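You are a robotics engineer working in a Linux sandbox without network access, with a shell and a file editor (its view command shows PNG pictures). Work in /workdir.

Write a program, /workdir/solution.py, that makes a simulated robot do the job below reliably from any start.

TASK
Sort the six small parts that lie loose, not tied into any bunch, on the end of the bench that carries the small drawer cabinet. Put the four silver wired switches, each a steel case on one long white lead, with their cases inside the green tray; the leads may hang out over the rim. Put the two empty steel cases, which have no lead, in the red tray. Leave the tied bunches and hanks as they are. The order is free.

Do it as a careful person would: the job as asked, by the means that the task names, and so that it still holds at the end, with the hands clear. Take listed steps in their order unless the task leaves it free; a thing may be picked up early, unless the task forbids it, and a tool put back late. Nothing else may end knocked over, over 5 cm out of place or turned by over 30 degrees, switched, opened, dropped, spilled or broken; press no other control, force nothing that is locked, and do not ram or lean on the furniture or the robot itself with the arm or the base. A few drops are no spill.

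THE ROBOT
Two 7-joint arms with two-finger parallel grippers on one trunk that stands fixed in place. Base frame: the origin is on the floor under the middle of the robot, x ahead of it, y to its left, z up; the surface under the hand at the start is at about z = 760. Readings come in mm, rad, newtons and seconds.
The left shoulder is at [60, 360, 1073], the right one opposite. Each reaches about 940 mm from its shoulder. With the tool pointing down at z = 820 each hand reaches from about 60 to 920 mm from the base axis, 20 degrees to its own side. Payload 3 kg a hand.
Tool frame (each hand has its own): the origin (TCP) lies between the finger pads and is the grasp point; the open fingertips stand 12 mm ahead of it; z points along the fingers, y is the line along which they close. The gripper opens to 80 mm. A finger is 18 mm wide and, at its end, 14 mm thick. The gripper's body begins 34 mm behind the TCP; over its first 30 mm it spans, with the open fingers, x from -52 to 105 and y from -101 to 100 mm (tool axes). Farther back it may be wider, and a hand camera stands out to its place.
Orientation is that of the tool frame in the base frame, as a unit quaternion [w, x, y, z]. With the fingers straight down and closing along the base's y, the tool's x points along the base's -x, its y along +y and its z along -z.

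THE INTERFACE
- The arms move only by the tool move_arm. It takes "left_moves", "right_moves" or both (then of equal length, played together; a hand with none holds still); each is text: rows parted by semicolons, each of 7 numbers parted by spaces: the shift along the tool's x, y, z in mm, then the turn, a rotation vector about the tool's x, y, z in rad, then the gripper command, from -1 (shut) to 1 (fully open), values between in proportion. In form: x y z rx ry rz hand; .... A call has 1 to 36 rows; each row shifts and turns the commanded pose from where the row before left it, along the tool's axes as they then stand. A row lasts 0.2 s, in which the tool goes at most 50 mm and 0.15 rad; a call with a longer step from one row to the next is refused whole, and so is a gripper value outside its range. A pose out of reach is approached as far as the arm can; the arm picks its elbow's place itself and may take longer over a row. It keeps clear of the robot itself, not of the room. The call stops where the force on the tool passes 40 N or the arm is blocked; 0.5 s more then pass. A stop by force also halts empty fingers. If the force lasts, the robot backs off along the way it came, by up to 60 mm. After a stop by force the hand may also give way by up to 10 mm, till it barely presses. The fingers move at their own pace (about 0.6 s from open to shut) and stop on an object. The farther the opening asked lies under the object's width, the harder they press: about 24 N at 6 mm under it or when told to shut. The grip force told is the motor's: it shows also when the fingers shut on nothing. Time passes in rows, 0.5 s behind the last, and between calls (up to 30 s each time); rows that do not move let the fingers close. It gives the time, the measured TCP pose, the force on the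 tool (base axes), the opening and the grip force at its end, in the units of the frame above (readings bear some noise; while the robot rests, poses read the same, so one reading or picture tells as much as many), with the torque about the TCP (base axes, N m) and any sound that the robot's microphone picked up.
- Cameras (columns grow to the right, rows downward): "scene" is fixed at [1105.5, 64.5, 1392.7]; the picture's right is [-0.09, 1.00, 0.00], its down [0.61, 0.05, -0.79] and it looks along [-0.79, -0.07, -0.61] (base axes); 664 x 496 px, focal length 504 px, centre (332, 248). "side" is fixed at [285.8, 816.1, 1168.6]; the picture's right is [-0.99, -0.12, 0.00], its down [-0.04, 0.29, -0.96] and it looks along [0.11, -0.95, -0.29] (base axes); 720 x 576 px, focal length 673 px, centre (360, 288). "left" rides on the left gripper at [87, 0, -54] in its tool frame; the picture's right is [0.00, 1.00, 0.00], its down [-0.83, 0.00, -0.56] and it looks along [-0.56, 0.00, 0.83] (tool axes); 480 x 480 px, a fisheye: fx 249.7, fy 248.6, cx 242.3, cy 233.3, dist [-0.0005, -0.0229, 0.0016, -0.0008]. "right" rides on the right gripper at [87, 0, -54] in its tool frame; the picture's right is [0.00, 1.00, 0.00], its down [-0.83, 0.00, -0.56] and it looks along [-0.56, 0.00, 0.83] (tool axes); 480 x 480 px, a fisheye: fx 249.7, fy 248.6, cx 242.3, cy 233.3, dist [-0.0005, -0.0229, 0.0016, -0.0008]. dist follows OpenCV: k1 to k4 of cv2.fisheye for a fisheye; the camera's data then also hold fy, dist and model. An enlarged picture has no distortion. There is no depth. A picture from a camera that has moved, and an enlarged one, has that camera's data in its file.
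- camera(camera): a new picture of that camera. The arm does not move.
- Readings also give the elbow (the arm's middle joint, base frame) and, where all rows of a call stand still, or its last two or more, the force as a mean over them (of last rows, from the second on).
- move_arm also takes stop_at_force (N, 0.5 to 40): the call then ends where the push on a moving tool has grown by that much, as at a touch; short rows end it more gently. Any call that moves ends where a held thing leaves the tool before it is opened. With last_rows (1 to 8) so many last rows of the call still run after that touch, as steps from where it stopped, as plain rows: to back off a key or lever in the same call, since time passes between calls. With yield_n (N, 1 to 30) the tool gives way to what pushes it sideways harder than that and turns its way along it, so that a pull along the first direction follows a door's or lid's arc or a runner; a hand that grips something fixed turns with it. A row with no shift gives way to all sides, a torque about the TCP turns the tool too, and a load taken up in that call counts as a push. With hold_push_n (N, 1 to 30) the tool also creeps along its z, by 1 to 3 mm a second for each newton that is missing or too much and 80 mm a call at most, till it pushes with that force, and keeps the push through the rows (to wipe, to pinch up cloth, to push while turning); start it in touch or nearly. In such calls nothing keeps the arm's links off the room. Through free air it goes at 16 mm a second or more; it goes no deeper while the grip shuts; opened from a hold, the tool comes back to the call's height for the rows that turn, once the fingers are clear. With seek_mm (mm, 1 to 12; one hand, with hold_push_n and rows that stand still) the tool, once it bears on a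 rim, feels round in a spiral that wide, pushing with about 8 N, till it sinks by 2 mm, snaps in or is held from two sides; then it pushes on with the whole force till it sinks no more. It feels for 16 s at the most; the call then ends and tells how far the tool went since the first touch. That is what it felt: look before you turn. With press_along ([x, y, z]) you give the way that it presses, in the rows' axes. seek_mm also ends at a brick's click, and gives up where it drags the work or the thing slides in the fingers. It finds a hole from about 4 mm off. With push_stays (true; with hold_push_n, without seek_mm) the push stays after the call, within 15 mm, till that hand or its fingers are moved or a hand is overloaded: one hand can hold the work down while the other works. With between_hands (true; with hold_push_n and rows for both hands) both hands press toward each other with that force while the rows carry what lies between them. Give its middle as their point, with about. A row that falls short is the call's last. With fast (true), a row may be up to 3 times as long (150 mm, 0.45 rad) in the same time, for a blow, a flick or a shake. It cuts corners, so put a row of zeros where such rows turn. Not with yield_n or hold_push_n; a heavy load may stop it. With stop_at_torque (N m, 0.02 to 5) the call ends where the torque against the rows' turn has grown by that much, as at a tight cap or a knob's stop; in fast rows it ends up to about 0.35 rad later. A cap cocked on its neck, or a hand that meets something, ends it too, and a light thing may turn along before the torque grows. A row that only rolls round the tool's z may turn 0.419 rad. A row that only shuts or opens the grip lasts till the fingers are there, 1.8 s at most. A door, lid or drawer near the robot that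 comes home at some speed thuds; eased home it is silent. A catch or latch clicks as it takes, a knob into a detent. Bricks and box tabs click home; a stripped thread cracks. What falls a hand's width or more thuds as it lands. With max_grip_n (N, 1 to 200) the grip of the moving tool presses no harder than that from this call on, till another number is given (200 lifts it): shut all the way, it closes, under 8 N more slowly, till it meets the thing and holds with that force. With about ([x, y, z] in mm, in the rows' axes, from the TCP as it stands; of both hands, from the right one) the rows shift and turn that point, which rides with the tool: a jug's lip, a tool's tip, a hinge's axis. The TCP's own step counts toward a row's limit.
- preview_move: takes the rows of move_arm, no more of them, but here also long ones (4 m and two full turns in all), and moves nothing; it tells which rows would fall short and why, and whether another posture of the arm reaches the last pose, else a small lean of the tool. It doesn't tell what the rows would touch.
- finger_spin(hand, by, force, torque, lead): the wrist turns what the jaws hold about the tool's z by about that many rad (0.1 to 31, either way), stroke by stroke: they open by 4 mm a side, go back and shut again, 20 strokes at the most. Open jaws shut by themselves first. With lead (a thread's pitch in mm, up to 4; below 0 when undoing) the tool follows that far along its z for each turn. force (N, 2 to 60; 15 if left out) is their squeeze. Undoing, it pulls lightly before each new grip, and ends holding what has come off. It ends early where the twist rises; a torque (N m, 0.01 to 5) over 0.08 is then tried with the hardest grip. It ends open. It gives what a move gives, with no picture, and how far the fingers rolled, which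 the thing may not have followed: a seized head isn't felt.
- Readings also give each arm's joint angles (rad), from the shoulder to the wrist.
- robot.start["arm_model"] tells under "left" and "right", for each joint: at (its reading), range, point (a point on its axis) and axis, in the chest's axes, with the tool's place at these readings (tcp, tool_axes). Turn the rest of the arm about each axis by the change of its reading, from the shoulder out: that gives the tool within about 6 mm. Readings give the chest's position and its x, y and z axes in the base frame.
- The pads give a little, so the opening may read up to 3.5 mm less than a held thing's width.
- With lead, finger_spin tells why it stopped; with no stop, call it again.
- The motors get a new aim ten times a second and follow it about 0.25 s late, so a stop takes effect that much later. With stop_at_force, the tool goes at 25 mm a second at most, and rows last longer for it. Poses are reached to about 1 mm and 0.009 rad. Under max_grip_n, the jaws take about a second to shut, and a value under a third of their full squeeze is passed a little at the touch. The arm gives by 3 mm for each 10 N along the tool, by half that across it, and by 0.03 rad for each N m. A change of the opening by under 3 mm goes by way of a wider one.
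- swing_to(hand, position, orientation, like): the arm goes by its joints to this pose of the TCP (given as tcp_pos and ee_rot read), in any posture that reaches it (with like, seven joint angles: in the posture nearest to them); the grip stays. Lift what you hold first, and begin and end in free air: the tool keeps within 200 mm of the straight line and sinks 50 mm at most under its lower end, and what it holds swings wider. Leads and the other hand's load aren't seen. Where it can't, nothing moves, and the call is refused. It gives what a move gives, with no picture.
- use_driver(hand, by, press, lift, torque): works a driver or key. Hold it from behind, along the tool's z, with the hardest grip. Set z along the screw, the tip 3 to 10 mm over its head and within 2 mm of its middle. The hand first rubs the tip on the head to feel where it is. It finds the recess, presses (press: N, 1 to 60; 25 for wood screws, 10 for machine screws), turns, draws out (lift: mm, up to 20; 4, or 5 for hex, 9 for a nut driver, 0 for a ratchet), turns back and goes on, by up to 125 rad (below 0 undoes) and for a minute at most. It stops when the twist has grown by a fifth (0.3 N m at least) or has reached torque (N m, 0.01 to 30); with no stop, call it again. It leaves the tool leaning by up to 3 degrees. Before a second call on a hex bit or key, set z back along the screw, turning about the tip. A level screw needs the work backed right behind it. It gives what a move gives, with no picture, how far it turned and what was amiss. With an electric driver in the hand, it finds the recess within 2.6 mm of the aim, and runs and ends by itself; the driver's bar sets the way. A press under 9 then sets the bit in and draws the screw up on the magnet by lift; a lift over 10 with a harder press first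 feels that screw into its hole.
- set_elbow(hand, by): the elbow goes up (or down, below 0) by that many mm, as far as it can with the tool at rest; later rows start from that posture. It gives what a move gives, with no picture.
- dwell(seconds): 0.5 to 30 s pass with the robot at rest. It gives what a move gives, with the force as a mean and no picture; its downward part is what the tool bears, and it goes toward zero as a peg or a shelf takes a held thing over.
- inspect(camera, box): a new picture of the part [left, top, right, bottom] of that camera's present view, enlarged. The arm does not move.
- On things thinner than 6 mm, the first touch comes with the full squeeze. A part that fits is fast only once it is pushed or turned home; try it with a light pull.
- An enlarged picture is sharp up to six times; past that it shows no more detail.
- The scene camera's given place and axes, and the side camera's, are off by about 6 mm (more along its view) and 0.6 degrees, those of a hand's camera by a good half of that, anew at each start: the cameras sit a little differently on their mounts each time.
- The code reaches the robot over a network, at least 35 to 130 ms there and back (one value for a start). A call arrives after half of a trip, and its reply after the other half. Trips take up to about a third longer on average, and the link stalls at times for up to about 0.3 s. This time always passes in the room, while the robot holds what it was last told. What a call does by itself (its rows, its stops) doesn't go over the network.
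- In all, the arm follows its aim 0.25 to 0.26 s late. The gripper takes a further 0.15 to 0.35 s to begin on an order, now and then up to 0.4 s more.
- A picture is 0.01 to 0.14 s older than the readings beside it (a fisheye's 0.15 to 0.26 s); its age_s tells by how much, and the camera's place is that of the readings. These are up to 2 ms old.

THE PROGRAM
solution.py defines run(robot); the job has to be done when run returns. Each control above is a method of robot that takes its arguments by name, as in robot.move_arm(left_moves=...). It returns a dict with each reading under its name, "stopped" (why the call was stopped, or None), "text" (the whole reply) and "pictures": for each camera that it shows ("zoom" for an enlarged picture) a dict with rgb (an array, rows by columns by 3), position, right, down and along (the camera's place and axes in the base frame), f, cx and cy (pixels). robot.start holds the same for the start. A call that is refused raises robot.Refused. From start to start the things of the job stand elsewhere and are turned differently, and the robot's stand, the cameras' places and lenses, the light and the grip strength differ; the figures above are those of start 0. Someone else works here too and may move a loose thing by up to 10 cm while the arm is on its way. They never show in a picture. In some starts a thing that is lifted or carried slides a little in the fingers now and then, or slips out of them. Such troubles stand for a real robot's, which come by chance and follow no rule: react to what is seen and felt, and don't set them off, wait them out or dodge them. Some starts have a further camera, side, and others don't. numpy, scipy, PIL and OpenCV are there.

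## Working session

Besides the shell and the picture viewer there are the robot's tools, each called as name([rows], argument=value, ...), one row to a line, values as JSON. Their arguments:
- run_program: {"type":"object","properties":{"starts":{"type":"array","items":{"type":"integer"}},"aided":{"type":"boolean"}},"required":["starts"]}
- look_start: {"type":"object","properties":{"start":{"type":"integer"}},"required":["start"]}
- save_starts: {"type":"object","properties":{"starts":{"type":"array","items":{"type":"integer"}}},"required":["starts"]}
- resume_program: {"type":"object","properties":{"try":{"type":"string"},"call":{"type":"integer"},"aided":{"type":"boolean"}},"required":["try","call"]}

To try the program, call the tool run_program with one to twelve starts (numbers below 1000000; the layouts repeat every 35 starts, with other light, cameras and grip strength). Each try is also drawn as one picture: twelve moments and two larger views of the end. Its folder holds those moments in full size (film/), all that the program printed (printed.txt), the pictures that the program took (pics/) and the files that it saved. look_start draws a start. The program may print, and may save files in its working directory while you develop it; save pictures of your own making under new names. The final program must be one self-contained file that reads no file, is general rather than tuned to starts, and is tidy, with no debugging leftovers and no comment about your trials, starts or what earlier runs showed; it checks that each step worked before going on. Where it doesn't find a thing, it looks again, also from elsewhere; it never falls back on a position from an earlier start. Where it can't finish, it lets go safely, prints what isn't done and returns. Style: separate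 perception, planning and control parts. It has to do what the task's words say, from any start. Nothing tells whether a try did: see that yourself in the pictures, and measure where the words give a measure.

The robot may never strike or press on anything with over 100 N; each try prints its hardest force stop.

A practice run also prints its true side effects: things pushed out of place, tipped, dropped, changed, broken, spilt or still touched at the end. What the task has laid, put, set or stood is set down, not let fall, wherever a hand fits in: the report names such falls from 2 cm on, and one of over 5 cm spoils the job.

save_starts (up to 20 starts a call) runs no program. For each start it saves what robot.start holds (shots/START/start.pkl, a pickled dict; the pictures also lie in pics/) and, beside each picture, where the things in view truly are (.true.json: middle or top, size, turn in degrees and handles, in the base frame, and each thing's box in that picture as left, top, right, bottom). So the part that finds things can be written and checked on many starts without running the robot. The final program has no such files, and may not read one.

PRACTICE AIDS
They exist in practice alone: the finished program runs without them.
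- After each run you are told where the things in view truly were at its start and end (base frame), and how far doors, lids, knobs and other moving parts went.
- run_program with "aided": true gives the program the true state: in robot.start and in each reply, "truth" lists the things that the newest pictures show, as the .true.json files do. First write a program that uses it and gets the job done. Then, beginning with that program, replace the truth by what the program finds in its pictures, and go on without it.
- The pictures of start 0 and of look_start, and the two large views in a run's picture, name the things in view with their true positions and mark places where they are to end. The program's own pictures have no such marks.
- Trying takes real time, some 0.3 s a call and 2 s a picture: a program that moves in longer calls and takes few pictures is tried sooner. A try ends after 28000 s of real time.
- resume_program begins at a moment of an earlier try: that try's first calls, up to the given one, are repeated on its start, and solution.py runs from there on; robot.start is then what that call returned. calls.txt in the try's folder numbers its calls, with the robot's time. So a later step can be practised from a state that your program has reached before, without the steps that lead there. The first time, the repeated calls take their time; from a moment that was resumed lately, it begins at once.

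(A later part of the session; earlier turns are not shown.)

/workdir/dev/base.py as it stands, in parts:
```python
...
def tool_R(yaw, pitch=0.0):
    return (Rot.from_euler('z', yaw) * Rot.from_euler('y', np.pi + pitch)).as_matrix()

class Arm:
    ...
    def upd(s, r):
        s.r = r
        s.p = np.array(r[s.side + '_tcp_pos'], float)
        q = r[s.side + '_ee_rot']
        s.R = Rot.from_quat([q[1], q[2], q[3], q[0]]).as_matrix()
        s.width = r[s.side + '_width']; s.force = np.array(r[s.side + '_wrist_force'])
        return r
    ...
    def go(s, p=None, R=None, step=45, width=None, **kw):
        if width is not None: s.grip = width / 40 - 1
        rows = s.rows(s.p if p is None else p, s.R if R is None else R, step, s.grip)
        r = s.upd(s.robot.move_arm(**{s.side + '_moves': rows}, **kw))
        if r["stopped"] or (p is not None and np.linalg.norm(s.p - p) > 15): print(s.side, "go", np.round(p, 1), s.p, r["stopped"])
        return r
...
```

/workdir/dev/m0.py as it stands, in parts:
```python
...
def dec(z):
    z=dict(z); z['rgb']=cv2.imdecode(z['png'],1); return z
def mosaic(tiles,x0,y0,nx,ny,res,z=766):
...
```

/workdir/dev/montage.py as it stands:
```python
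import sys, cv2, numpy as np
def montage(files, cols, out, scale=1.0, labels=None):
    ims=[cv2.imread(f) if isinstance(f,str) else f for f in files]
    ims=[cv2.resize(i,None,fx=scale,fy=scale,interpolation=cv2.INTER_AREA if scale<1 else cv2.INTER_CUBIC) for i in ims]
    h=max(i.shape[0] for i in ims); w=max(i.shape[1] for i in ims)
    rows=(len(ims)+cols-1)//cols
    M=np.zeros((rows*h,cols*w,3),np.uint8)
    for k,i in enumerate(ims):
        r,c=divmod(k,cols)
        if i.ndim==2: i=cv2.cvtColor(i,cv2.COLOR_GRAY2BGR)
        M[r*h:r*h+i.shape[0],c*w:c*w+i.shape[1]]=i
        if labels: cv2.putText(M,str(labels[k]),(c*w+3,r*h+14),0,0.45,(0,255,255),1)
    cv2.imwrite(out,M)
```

```bash
cd /workdir; d=$(ls -d runs/* | tail -1); head -20 $d/printed.txt | cut -c1-900
```

```text
{'stopped': None, 'text': 'every row is in reach', 'every row is in reach': '', 'pictures': {}}
{'stopped': None, 'text': 'left hand would fall short: row 1, 2 (row 1: the arm is stretched; short by 101.0 mm and 0.0 rad; no clear posture reaches the last pose from here)', 'left hand would fall short': 'row 1, 2 (row 1: the arm is stretched; short by 101.0 mm and 0.0 rad; no clear posture reaches the last pose from here)', 'pictures': {}}
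776 220 ['left hand would fall short: row 2 (row 2: joint ', 'left hand would fall short: row 2 (row 2: joint ', 'left hand would fall short: row 2 (row 2: joint ']
776 250 ['left hand would fall short: row 2 (row 2: joint ', 'left hand would fall short: row 2 (row 2: joint ', 'left hand would fall short: row 2 (row 2: the ar']
776 280 ['every row is in reach', 'every row is in reach', 'left hand would fall short: row 2 (row 2: the ar']
776 310 ['every row is in reach', 'every row is in reach', 'every row is in reach']
776 340 ['every row is in reach', 'every row is in reach', 'every row is in reach']
776 760 ['every row is in reach', 'every row is in reach', 'every row is in reach']
776 780 ['every row is in reach', 'every row is in reach', 'every row is in reach']
776 800 ['left hand would fall short: row 1, 2 (row 1: the', 'left hand would fall short: row 1, 2 (row 1: the', 'left hand would fall short: row 1, 2 (row 1: the']
776 815 ['left hand would fall short: row 1, 2 (row 1: the', 'left hand would fall short: row 1, 2 (row 1: the', 'left hand would fall short: row 1, 2 (row 1: the']
900 220 ['left hand would fall short: row 2 (row 2: joint ', 'left hand would fall short: row 2 (row 2: joint ', 'left hand would fall short: row 2 (row 2: joint ']
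900 250 ['left hand would fall short: row 2 (row 2: joint ', 'left hand would fall short: row 2 (row 2: joint ', 'left hand would fall short: row 2 (row 2: the ar']
900 280 ['every row is in reach', 'every row is in reach', 'every row is in reach']
900 310 ['every row is in reach', 'every row is in reach', 'every row is in reach']
900 340 ['every row is in reach', 'every row is in reach', 'every row is in reach']
900 760 ['every row is in reach', 'every row is in reach', 'every row is in reach']
900 780 ['every row is in reach', 'every row is in reach', 'every row is in reach']
900 800 ['left hand would fall short: row 1, 2 (row 1: the', 'left hand would fall short: row 1, 2 (row 1: the', 'left hand would fall short: row 1, 2 (row 1: the']
900 815 ['left hand would fall short: row 1, 2 (row 1: the', 'left hand would fall short: row 1, 2 (row 1: the', 'left hand would fall short: row 1, 2 (row 1: the']
```

```bash
cd /workdir; cat > dev/e6.py <<'E'
def wrap(a): return (a + np.pi) % (2 * np.pi) - np.pi
def state(robot):
    T = {}
    for cam in ('scene', 'side'):
        for t in robot.camera(camera=cam)['truth']:
            T[(t['name'], tuple(t.get('centre', t.get('top'))))] = t
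    T = list(T.values())
    print('    ', ' | '.join('%s %d %d %d y%d t%d' % (t['name'][0], *t.get('centre', t.get('top')), t['yaw'], t.get('tilt', 0)) for t in T if t['name'] in ('wired switch', 'green parts tray')))
    return T
def path(A, pts, step=25):
    rows = []; p, R = A.p.copy(), A.R.copy(); yaw = A.yaw
    for q, y in pts:
        q = np.array(q, float); p0 = p.copy()
        n = int(max(1, np.ceil(np.linalg.norm(q - p0) / step), np.ceil(abs(y - yaw) / 0.12)))
        for k in range(1, n + 1):
            pk = p0 + (q - p0) * k / n; Rk = tool_R(yaw + (y - yaw) * k / n)
            rows.append(' '.join('%.4f' % v for v in [*(R.T @ (pk - p)), *Rot.from_matrix(R.T @ Rk).as_rotvec(), A.grip])); p, R = pk, Rk
        yaw = y
    A.yaw = yaw
    for i in range(0, len(rows), 36):
        r = A.upd(A.robot.move_arm(**{A.side + '_moves': ';'.join(rows[i:i + 36])}))
        if r['stopped'] or 'sound' in r['text']: print(r['stopped'], [l for l in r['text'].split('\n') if 'sound' in l])
def run(robot):
    L, R = Arm(robot, 'left'), Arm(robot, 'right'); L.yaw = 0
    R.go([380, -520, 1100])
    things = state(robot)
    green = [t for t in things if t['name'] == 'green parts tray'][0]
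    g = np.array(green['top']); gy = np.radians(green['yaw'])
    if np.sin(gy) < 0: gy += np.pi
    u = np.array([np.cos(gy), np.sin(gy), 0]); v = np.array([-u[1], u[0], 0])
    slots = [(g - 45 * u + 12 * v, gy), (g + 45 * u - 12 * v, gy + np.pi), (g - 15 * u - 30 * v, gy + np.pi / 2), (g + 15 * u + 30 * v, gy - np.pi / 2)]
    for sp, sd in slots:
        now = [x for x in things if x['name'] == 'wired switch' and np.linalg.norm(x['centre'] - g) > 80 and x['centre'][2] > 750]
        if not now: break
        t = min(now, key=lambda x: x['centre'][1])
        c = np.array(t['centre']); lead = np.radians(t['yaw'] + 90)
        az0 = np.arctan2(c[1] - 360, c[0] - 60); az1 = np.arctan2(sp[1] - 360, sp[0] - 60)
        opts = []
        for k in range(-4, 4):
            for d in np.arange(-5, 5, 0.05):
                y0 = lead + k * np.pi
                if -3.5 < y0 - az0 < 1.9 and -3.5 < y0 + d - az1 < 1.9: opts.append((abs(wrap(lead + d - sd)) + 0.01 * abs(d) + 0.001 * abs(y0), y0, d))
        _, y0, d = min(opts)
        print('switch', c, 'to', sp.round(), np.degrees([lead, lead + d, y0, d]).round())
        L.grip = 36 / 40 - 1
        path(L, [([c[0], c[1], 900], y0), ([c[0], c[1], 790], y0)], 45)
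        L.go([c[0], c[1], 773.5], tool_R(y0), step=5, stop_at_force=5)
        L.go(width=0)
        path(L, [([c[0], c[1], 1085], y0)], 20)
        print('  width', L.width); state(robot)
        path(L, [([sp[0], sp[1], 1085], y0 + d), ([sp[0], sp[1], 810], y0 + d)], 20)
        L.go([sp[0], sp[1], 775], tool_R(y0 + d), step=5, stop_at_force=3)
        L.go(width=32)
        path(L, [([sp[0], sp[1], 900], y0 + d), ([480, 300, 1100], 0)], 30)
        things = state(robot)
    robot.dwell(seconds=10)
    state(robot)
E
cat dev/base.py dev/e6.py > solution.py; sed -i 's/s.p, r\["stopped"\])/s.p, str(r["stopped"])[:12])/' solution.py; cat >> solution.py <<'E'
import builtins
_log = open('log.txt', 'w')
def print(*a): builtins.print(*a, file=_log, flush=True)
E
```

```text
(no output)
```

run_program(starts=[1,7,16,13], aided=true)

```text
start 1: the program ran to its end; ended at 118 s after 56 calls; force stops 0; side effects: lead is still touched; picture: runs/008_start1/film.png
truly, at the start (base frame, mm): steel case middle [618.0, -22.0, 764.0], turned -158.0 degrees; red parts tray top [326.0, -103.0, 763.0], turned 26.0 degrees; steel case middle [493.0, -221.0, 764.0], turned -118.0 degrees; wired switch middle [564.0, 172.0, 764.0], turned 148.0 degrees; green parts tray top [301.0, 112.0, 763.0], turned -129.0 degrees; wired switch middle [570.0, 11.0, 764.0], turned -54.0 degrees; wired switch middle [559.0, -75.0, 764.0], turned -17.0 degrees; wired switch middle [484.0, -139.0, 764.0], turned 159.0 degrees; switch lead middle [433.0, -301.0, 800.0]; long switch bunch middle [607.0, -392.0, 780.0], turned -90.0 degrees; switch lead middle [574.0, -124.0, 765.0]; thin green wire hank middle [721.0, -337.0, 772.0], turned -90.0 degrees; long switch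 bunch middle [704.0, -458.0, 786.0], turned -90.0 degrees; parts tray middle [301.0, 112.0, 780.0], turned -129.0 degrees; long switch bunch middle [599.0, -499.0, 779.0], turned -90.0 degrees; switch lead middle [563.0, -4.0, 764.0]
truly, at the end (base frame, mm): steel case middle [618.0, -22.0, 764.0], turned -158.0 degrees; red parts tray top [326.0, -103.0, 763.0], turned 26.0 degrees; steel case middle [493.0, -221.0, 764.0], turned -118.0 degrees; wired switch middle [288.0, 143.0, 777.0], turned -148.0 degrees; green parts tray top [301.0, 111.0, 763.0], turned -129.0 degrees; wired switch middle [320.0, 68.0, 773.0], turned 89.0 degrees; wired switch middle [341.0, 141.0, 769.0], turned 145.0 degrees; wired switch middle [251.0, 72.0, 773.0], turned -40.0 degrees; switch lead middle [325.0, 225.0, 796.0]; green cord middle [417.0, -720.0, 810.0]; long switch bunch middle [574.0, -582.0, 777.0], turned -90.0 degrees; switch lead middle [395.0, 173.0, 777.0]; long switch bunch middle [599.0, -499.0, 779.0], turned -90.0 degrees; white sleeve bunch middle [439.0, -746.0, 817.0], turned -76.0 degrees; switch lead middle [456.0, 106.0, 780.0]; long switch bunch middle [607.0, -392.0, 780.0], turned -90.0 degrees

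start 7: the program ran to its end; ended at 120 s after 55 calls; force stops 2, the hardest at 40 N; side effects: none; picture: runs/008_start7/film.png
truly, at the start (base frame, mm): steel case middle [544.0, -73.0, 764.0], turned -72.0 degrees; red parts tray top [300.0, -104.0, 763.0], turned 174.0 degrees; steel case middle [544.0, -177.0, 764.0], turned -64.0 degrees; wired switch middle [528.0, 84.0, 764.0], turned -23.0 degrees; green parts tray top [355.0, 93.0, 763.0], turned 159.0 degrees; wired switch middle [528.0, 30.0, 764.0], turned 33.0 degrees; wired switch middle [417.0, -74.0, 764.0], turned -118.0 degrees; wired switch middle [430.0, -12.0, 764.0], turned -4.0 degrees; thin green wire hank middle [721.0, -338.0, 772.0], turned -90.0 degrees; switch lead middle [499.0, -227.0, 768.0]; long switch bunch middle [607.0, -393.0, 780.0], turned -90.0 degrees; switch lead middle [429.0, 149.0, 772.0]; long switch bunch middle [704.0, -458.0, 786.0], turned -90.0 degrees; switch lead middle [604.0, 19.0, 763.0]; long switch bunch middle [599.0, -499.0, 779.0], turned -90.0 degrees; parts tray middle [355.0, 93.0, 780.0], turned 159.0 degrees
truly, at the end (base frame, mm): steel case middle [544.0, -73.0, 764.0], turned -72.0 degrees; red parts tray top [300.0, -104.0, 763.0], turned 174.0 degrees; steel case middle [544.0, -177.0, 764.0], turned -63.0 degrees; wired switch middle [528.0, 84.0, 764.0], turned -23.0 degrees; green parts tray top [373.0, 95.0, 763.0], turned 160.0 degrees; wired switch middle [446.0, 22.0, 764.0], turned -167.0 degrees; wired switch middle [408.0, 59.0, 771.0], turned 64.0 degrees; wired switch middle [318.0, 117.0, 773.0], turned 151.0 degrees; green cord middle [417.0, -720.0, 810.0]; long switch bunch middle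 [574.0, -582.0, 777.0], turned -90.0 degrees; long switch bunch middle [599.0, -499.0, 779.0], turned -90.0 degrees; white sleeve bunch middle [439.0, -746.0, 817.0], turned -76.0 degrees; switch lead middle [328.0, 198.0, 761.0]; green cord middle [530.0, -690.0, 777.0]; long switch bunch middle [590.0, -692.0, 781.0], turned -90.0 degrees; long switch bunch middle [607.0, -393.0, 780.0], turned -90.0 degrees

start 16: the program ran to its end; ended at 113 s after 54 calls; force stops 0; side effects: none; picture: runs/008_start16/film.png
truly, at the start (base frame, mm): steel case middle [586.0, -7.0, 764.0], turned -133.0 degrees; red parts tray top [268.0, -133.0, 763.0], turned -1.0 degrees; steel case middle [629.0, -155.0, 764.0], turned -142.0 degrees; wired switch middle [422.0, -58.0, 764.0], turned 82.0 degrees; green parts tray top [347.0, 87.0, 763.0], turned -163.0 degrees; wired switch middle [515.0, -82.0, 764.0], turned 172.0 degrees; wired switch middle [503.0, 56.0, 764.0], turned 75.0 degrees; wired switch middle [294.0, -37.0, 764.0], turned -55.0 degrees; switch lead middle [425.0, 70.0, 794.0]; switch lead middle [527.0, -270.0, 772.0]; long switch bunch middle [607.0, -393.0, 780.0], turned -90.0 degrees; parts tray middle [347.0, 87.0, 780.0], turned -163.0 degrees; switch lead middle [393.0, -179.0, 768.0]; switch lead middle [462.0, -67.0, 763.0]; long switch bunch middle [599.0, -499.0, 779.0], turned -90.0 degrees; long switch bunch middle [704.0, -458.0, 786.0], turned -90.0 degrees
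truly, at the end (base frame, mm): steel case middle [586.0, -7.0, 764.0], turned -132.0 degrees; red parts tray top [268.0, -137.0, 763.0], turned -3.0 degrees; steel case middle [629.0, -155.0, 764.0], turned -142.0 degrees; wired switch middle [402.0, 93.0, 771.0], turned 105.0 degrees; green parts tray top [347.0, 87.0, 763.0], turned -163.0 degrees; wired switch middle [298.0, 82.0, 769.0], turned -71.0 degrees; wired switch middle [351.0, 122.0, 772.0], turned -168.0 degrees; wired switch middle [363.0, 48.0, 775.0], turned -146.0 degrees; switch lead middle [429.0, 201.0, 779.0]; green cord middle [417.0, -720.0, 810.0]; switch lead middle [475.0, 144.0, 776.0]; long switch bunch middle [574.0, -582.0, 777.0], turned -90.0 degrees; long switch bunch middle [599.0, -499.0, 779.0], turned -90.0 degrees; white sleeve bunch middle [439.0, -746.0, 817.0], turned -76.0 degrees; long switch bunch middle [607.0, -393.0, 780.0], turned -90.0 degrees; green cord middle [530.0, -690.0, 777.0]

start 13: the program ran to its end; ended at 96 s after 44 calls; force stops 1, the hardest at 40 N; side effects: lead is still touched; picture: runs/008_start13/film.png
truly, at the start (base frame, mm): steel case middle [605.0, 102.0, 764.0], turned 47.0 degrees; red parts tray top [443.0, -60.0, 763.0], turned -13.0 degrees; steel case middle [347.0, -165.0, 764.0], turned -105.0 degrees; wired switch middle [554.0, 64.0, 764.0], turned 166.0 degrees; green parts tray top [306.0, 173.0, 763.0], turned -50.0 degrees; wired switch middle [509.0, 55.0, 764.0], turned -99.0 degrees; wired switch middle [292.0, -26.0, 764.0], turned 147.0 degrees; wired switch middle [473.0, 201.0, 772.0], turned -42.0 degrees; switch lead middle [551.0, -120.0, 769.0]; thin green wire hank middle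 [721.0, -288.0, 772.0], turned -90.0 degrees; switch lead middle [562.0, -87.0, 765.0]; long switch bunch middle [607.0, -343.0, 780.0], turned -90.0 degrees; parts tray middle [306.0, 173.0, 780.0], turned -50.0 degrees; long switch bunch middle [704.0, -408.0, 786.0], turned -90.0 degrees; parts tray middle [443.0, -60.0, 780.0], turned -13.0 degrees; switch lead middle [522.0, 273.0, 634.0]
truly, at the end (base frame, mm): steel case middle [605.0, 102.0, 764.0], turned 47.0 degrees; red parts tray top [443.0, -60.0, 763.0], turned -13.0 degrees; steel case middle [347.0, -165.0, 764.0], turned -105.0 degrees; wired switch middle [330.0, 138.0, 790.0], turned 134.0 degrees; green parts tray top [304.0, 175.0, 763.0], turned -50.0 degrees; wired switch middle [268.0, 220.0, 774.0], turned -73.0 degrees; wired switch middle [327.0, 131.0, 770.0], turned 40.0 degrees; wired switch middle [348.0, 180.0, 777.0], turned 127.0 degrees; green cord middle [417.0, -670.0, 810.0]; white sleeve bunch middle [439.0, -696.0, 817.0], turned -76.0 degrees; long switch bunch middle [574.0, -532.0, 777.0], turned -90.0 degrees; long switch bunch middle [599.0, -449.0, 779.0], turned -90.0 degrees; green cord middle [530.0, -640.0, 777.0]; long switch bunch middle [590.0, -642.0, 781.0], turned -90.0 degrees; parts tray middle [304.0, 175.0, 780.0], turned -50.0 degrees; switch lead middle [260.0, 169.0, 796.0]
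```

```bash
cd /workdir; for d in runs/008*; do echo $d; cat $d/log.txt; done; python3 -c "
import sys,glob; sys.path.insert(0,'dev')
from montage import *
f=[]
for k in (1,7,13,16):
    g=sorted(glob.glob(f'runs/008_start{k}/pics/*scene.png'))
    f+=[g[2],g[4],g[6],g[-1]]
montage(f,4,'view/a.png',0.75)
"
```

```text
runs/008_start1
     w 564 172 764 y148 t1 | g 301 112 763 y-129 t0 | w 570 11 764 y-54 t1 | w 559 -75 764 y-17 t1 | w 484 -139 764 y159 t0
switch [ 484. -139.  764.] to [263.  85. 763.] [ 249.  412. -111.  163.]
  width 23.6
     w 564 172 764 y148 t1 | g 301 112 763 y-129 t0 | w 570 11 764 y-54 t1 | w 559 -75 764 y-17 t1 | w 483 -138 1076 y159 t1 | w 482 -138 1076 y159 t1
left go [263.4  84.6 775. ] [264.5  85.1 777.7] stopped in r
     w 564 172 764 y148 t1 | g 301 112 763 y-129 t0 | w 570 11 764 y-54 t1 | w 559 -75 764 y-17 t1 | w 265 84 768 y-38 t0
switch [559. -75. 764.] to [339. 139. 763.] [  73.  231. -107.  158.]
  width 22.9
     w 564 173 764 y145 t1 | g 301 112 763 y-129 t0 | w 570 11 764 y-54 t1 | w 561 -73 1071 y-17 t1 | w 265 84 768 y-38 t0
left go [338.6 139.4 775. ] [337.9 139.1 781.9] stopped in r
     w 564 173 764 y145 t1 | g 301 112 763 y-129 t0 | w 570 11 764 y-54 t1 | w 339 140 771 y144 t20 | w 258 79 768 y-33 t0
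switch [570.  11. 764.] to [315.  81. 763.] [  36.  142. -144.  106.]
  width 23.2
     w 564 173 764 y145 t1 | g 301 112 763 y-129 t0 | w 569 10 1074 y-54 t1 | w 340 141 771 y145 t21 | w 258 79 768 y-33 t0 | w 569 10 1075 y-54 t1
left go [314.9  81.5 775. ] [315.1  82.  780. ] stopped in r
     w 565 173 764 y148 t1 | g 301 111 763 y-129 t0 | w 313 83 776 y88 t39 | w 340 139 770 y146 t14 | w 258 80 768 y-32 t0
switch [565. 173. 764.] to [287. 143. 763.] [ 238.  321. -122.   83.]
  width 22.9
     w 565 172 1076 y148 t0 | g 301 111 763 y-129 t0 | w 314 82 777 y82 t44 | w 340 140 771 y147 t19 | w 258 80 768 y-32 t0
left go [287.1 142.5 775. ] [288.  143.3 778.6] stopped in r
     w 288 144 777 y-148 t42 | g 301 111 763 y-129 t0 | w 319 68 773 y89 t25 | w 341 140 769 y145 t10 | w 251 72 773 y-40 t31
     w 288 143 777 y-148 t42 | g 301 111 763 y-129 t0 | w 320 68 773 y89 t25 | w 341 141 769 y145 t10 | w 251 72 773 y-40 t30
runs/008_start13
     w 554 64 764 y166 t1 | g 306 173 763 y-50 t0 | w 509 55 764 y-99 t1 | w 292 -26 764 y147 t0 | w 473 201 772 y-42 t55
switch [292. -26. 764.] to [326. 131. 763.] [ 237.  131. -123. -106.]
  width 22.9
     w 554 64 764 y166 t1 | g 306 173 763 y-50 t0 | w 509 55 764 y-99 t1 | w 291 -25 1076 y147 t0 | w 473 201 772 y-42 t55
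left go [325.7 130.8 775. ] [327.5 129.6 778.1] stopped in r
     w 554 64 764 y166 t1 | g 306 173 763 y-50 t0 | w 509 55 764 y-99 t1 | w 329 129 770 y40 t17 | w 473 201 772 y-42 t55
switch [509.  55. 764.] to [286. 215. 763.] [ -9. -49.  -9. -40.]
  width 23.1
     w 555 44 1076 y77 t85 | g 306 173 763 y-50 t0 | w 505 55 1075 y-99 t0 | w 329 129 770 y39 t16 | w 473 201 772 y-42 t55
left go [286.3 215.2 775. ] [286.1 217.2 776.1] stopped in r
     w 330 135 791 y178 t68 | g 306 174 763 y-50 t0 | w 279 230 773 y-88 t90 | w 328 130 770 y41 t15 | w 473 201 772 y-42 t55
switch [473. 201. 772.] to [339. 181. 763.] [  48.  220. -132.  172.]
  width 23.7
     w 330 135 791 y178 t68 | g 306 174 763 y-50 t0 | w 279 230 773 y-88 t90 | w 328 130 770 y41 t15 | w 471 200 1085 y-41 t52 | w 472 200 1086 y-41 t52
left go [338.6 180.8 775. ] [339.7 180.8 776.3] stopped in r
     w 330 138 790 y134 t91 | g 304 175 763 y-50 t0 | w 268 220 774 y-73 t149 | w 327 131 770 y41 t11 | w 348 180 777 y127 t63
     w 330 138 790 y134 t91 | g 304 175 763 y-50 t0 | w 268 220 774 y-73 t149 | w 327 131 770 y40 t11 | w 348 180 777 y127 t63
runs/008_start16
     w 422 -58 764 y82 t1 | g 347 87 763 y-163 t0 | w 515 -82 764 y172 t1 | w 503 56 764 y75 t0 | w 294 -37 764 y-55 t0
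switch [515. -82. 764.] to [300.  85. 763.] [262. 377. -98. 115.]
  width 23.1
     w 422 -58 764 y82 t1 | g 347 87 763 y-163 t0 | w 515 -81 1076 y173 t0 | w 503 56 764 y75 t0 | w 294 -37 764 y-55 t0
left go [300.5  85.3 775. ] [301.1  86.  777. ] stopped in r
     w 422 -58 764 y82 t1 | g 347 87 763 y-163 t0 | w 299 85 770 y-75 t17 | w 503 56 764 y75 t0 | w 294 -37 764 y-55 t0
switch [422. -58. 764.] to [394.  89. 763.] [172. 198.  -8.  26.]
left go [422.  -58.  773.5] [422.4 -58.3 774.7] stopped in r
  width 22.8
     w 419 -58 1074 y82 t1 | g 347 87 763 y-163 t0 | w 299 85 770 y-75 t17 | w 502 54 764 y80 t0 | w 294 -37 764 y-55 t0
left go [393.5  88.7 775. ] [393.5  88.6 778.8] stopped in r
     w 392 90 772 y102 t30 | g 347 87 763 y-163 t0 | w 299 86 770 y-71 t17 | w 502 54 764 y80 t0 | w 294 -37 764 y-55 t0
switch [294. -37. 764.] to [341.  54. 763.] [  35.  107. -145.   72.]
left go [294.  -37.  773.5] [293.6 -37.4 777.2] stopped in r
  width 22.7
     w 403 93 774 y113 t86 | g 347 87 763 y-163 t0 | w 299 86 770 y-72 t17 | w 502 54 764 y80 t0 | w 296 -35 1070 y-55 t0
left go [341.4  53.9 775. ] [342.2  54.6 781. ] stopped in r
     w 401 93 771 y105 t25 | g 347 87 763 y-163 t0 | w 299 86 770 y-72 t17 | w 502 54 764 y80 t0 | w 341 56 768 y16 t0
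switch [502.  54. 764.] to [353. 120. 763.] [ 170.  287. -190.  117.]
  width 23.0
     w 402 93 771 y107 t25 | g 347 87 763 y-163 t0 | w 299 86 770 y-72 t17 | w 504 54 1074 y80 t0 | w 341 56 768 y16 t0
left go [352.6 120.1 775. ] [351.7 119.9 780.4] stopped in r
     w 402 93 771 y105 t25 | g 347 87 763 y-163 t0 | w 298 82 769 y-71 t7 | w 351 122 772 y-168 t25 | w 362 47 775 y-150 t122 | w 362 48 774 y-148 t121
     w 402 93 771 y105 t25 | g 347 87 763 y-163 t0 | w 298 82 769 y-71 t7 | w 351 122 772 y-168 t25 | w 363 48 775 y-146 t120
runs/008_start7
     w 528 84 764 y-23 t1 | g 355 93 763 y159 t0 | w 528 30 764 y33 t1 | w 417 -74 764 y-118 t0 | w 430 -12 764 y-4 t0
switch [417. -74. 764.] to [393.  66. 763.] [ -28.  158. -208.  186.]
  width 22.7
     w 528 84 764 y-23 t1 | g 355 93 763 y159 t0 | w 528 30 764 y33 t1 | w 416 -72 1076 y-118 t1 | w 430 -12 764 y-4 t0
left go [392.7  65.7 775. ] [392.5  64.3 777.8] stopped in r
     w 528 84 764 y-23 t1 | g 355 93 763 y159 t0 | w 528 30 764 y33 t1 | w 395 64 771 y70 t19 | w 430 -12 764 y-4 t0
switch [430. -12. 764.] to [317. 120. 763.] [  86.  -20.  -94. -106.]
  width 23.2
     w 528 84 764 y-23 t1 | g 355 93 763 y159 t0 | w 437 24 768 y-159 t163 | w 395 64 771 y70 t19 | w 428 -9 1078 y-4 t1 | w 437 23 766 y-160 t170
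left go [317.3 120.3 775. ] [318.7 120.3 778.6] stopped in r
     w 528 84 764 y-23 t1 | g 355 93 763 y159 t0 | w 438 23 764 y-160 t180 | w 398 58 770 y65 t17 | w 315 105 776 y-167 t40
switch [438.  23. 764.] to [380. 116. 763.] [ -70. -110.  -70.  -40.]
stopped in row 14 (left hand): the force on the tool passed its limit at 40 N (the readings are from after the stop); the commanded pose is now the measured one []
left go [438.   23.  773.5] [436.7  19.4 811.6] stopped in r
  width 0.0
     w 528 84 764 y-23 t1 | g 370 96 763 y162 t0 | w 441 25 764 y-166 t180 | w 407 60 771 y65 t18 | w 318 107 776 y-166 t41
left go [379.8 115.6 775. ] [381.1 114.9 776.4] stopped in r
     w 528 84 764 y-23 t1 | g 374 95 763 y161 t0 | w 445 23 764 y-168 t180 | w 409 59 771 y65 t18 | w 319 107 776 y-165 t41
switch [445.  23. 764.] to [330.  70. 763.] [-78.  60. -78. 138.]
stopped in row 15 (left hand): the force on the tool passed its limit at 40 N (the readings are from after the stop); the commanded pose is now the measured one []
left go [445.   23.  773.5] [443.4  20.8 812.4] stopped in r
  width 0.2
     w 528 84 764 y-23 t1 | g 375 95 763 y161 t0 | w 446 22 764 y-167 t180 | w 410 59 771 y65 t19 | w 319 106 776 y-166 t41
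left go [330.2  70.4 775. ] [331.   69.9 779.6] stopped in r
     w 528 84 764 y-23 t1 | g 373 95 763 y160 t0 | w 446 22 764 y-167 t180 | w 408 59 771 y64 t18 | w 318 117 773 y151 t44
     w 528 84 764 y-23 t1 | g 373 95 763 y160 t0 | w 446 22 764 y-167 t180 | w 408 59 771 y64 t18 | w 318 117 773 y151 t44
```

View /workdir/view/a.png

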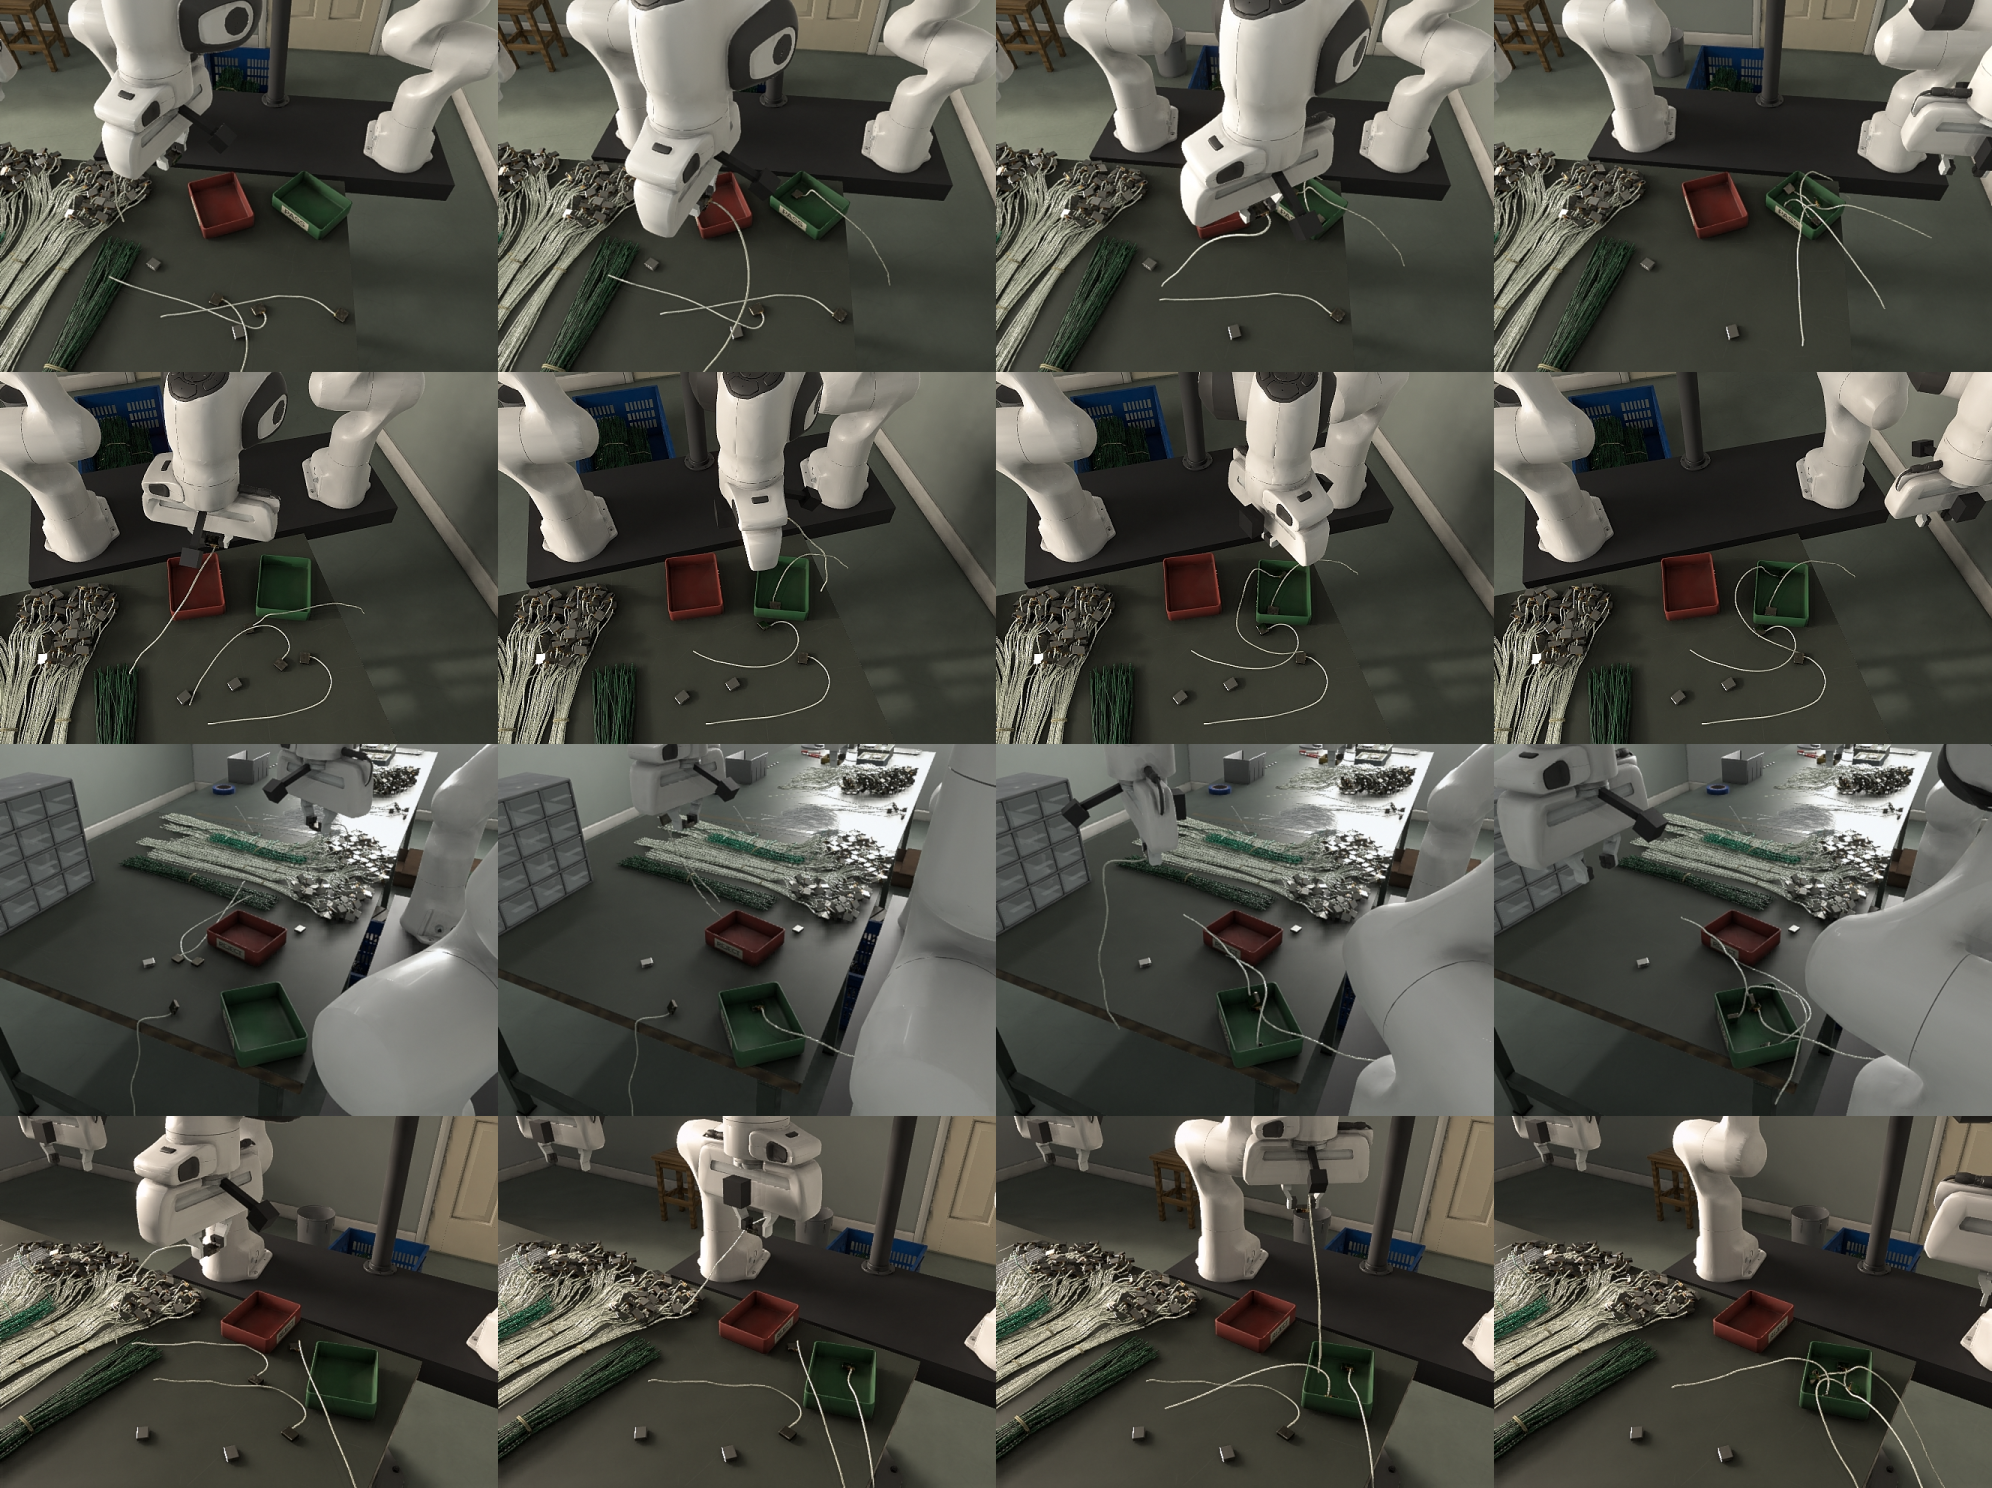

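```bash
cd /workdir
cat > dev/m2.py <<'E'
from m0 import *
ims=[]
for k,c,pts in [(13,(554,64),[(553,44)]),(1,(559,-75),[(566,-45),(581,-80)]),(1,(618,-22),[(600,-13)]),(6,(556,-162),[(569,-160)]),(8,(627,18),[(615,18)]),(7,(430,-12),[(430,10)]),(17,(460,136),[(470,143)]),(9,(550,-41),[(570,-35)])]:
    d=pickle.load(open(f'data/s{k}.pkl','rb'))
    cl=min(d['close'],key=lambda x:np.hypot(*(np.array(x[0]['centre'][:2])-c)))
    for p in pts:
        ims.append([np.clip(mosaic(t,p[0]-14,p[1]-14,200,200,0.14,765),0,255).astype(np.uint8)[...,::-1].copy() for t in ([dec(cl[1])],[dec(t) for t in d['tiles']])])
montage([i[0] for i in ims]+[i[1] for i in ims],len(ims),'view/a.png')
E
python3 dev/m2.py && echo ok
```

```text
ok
```

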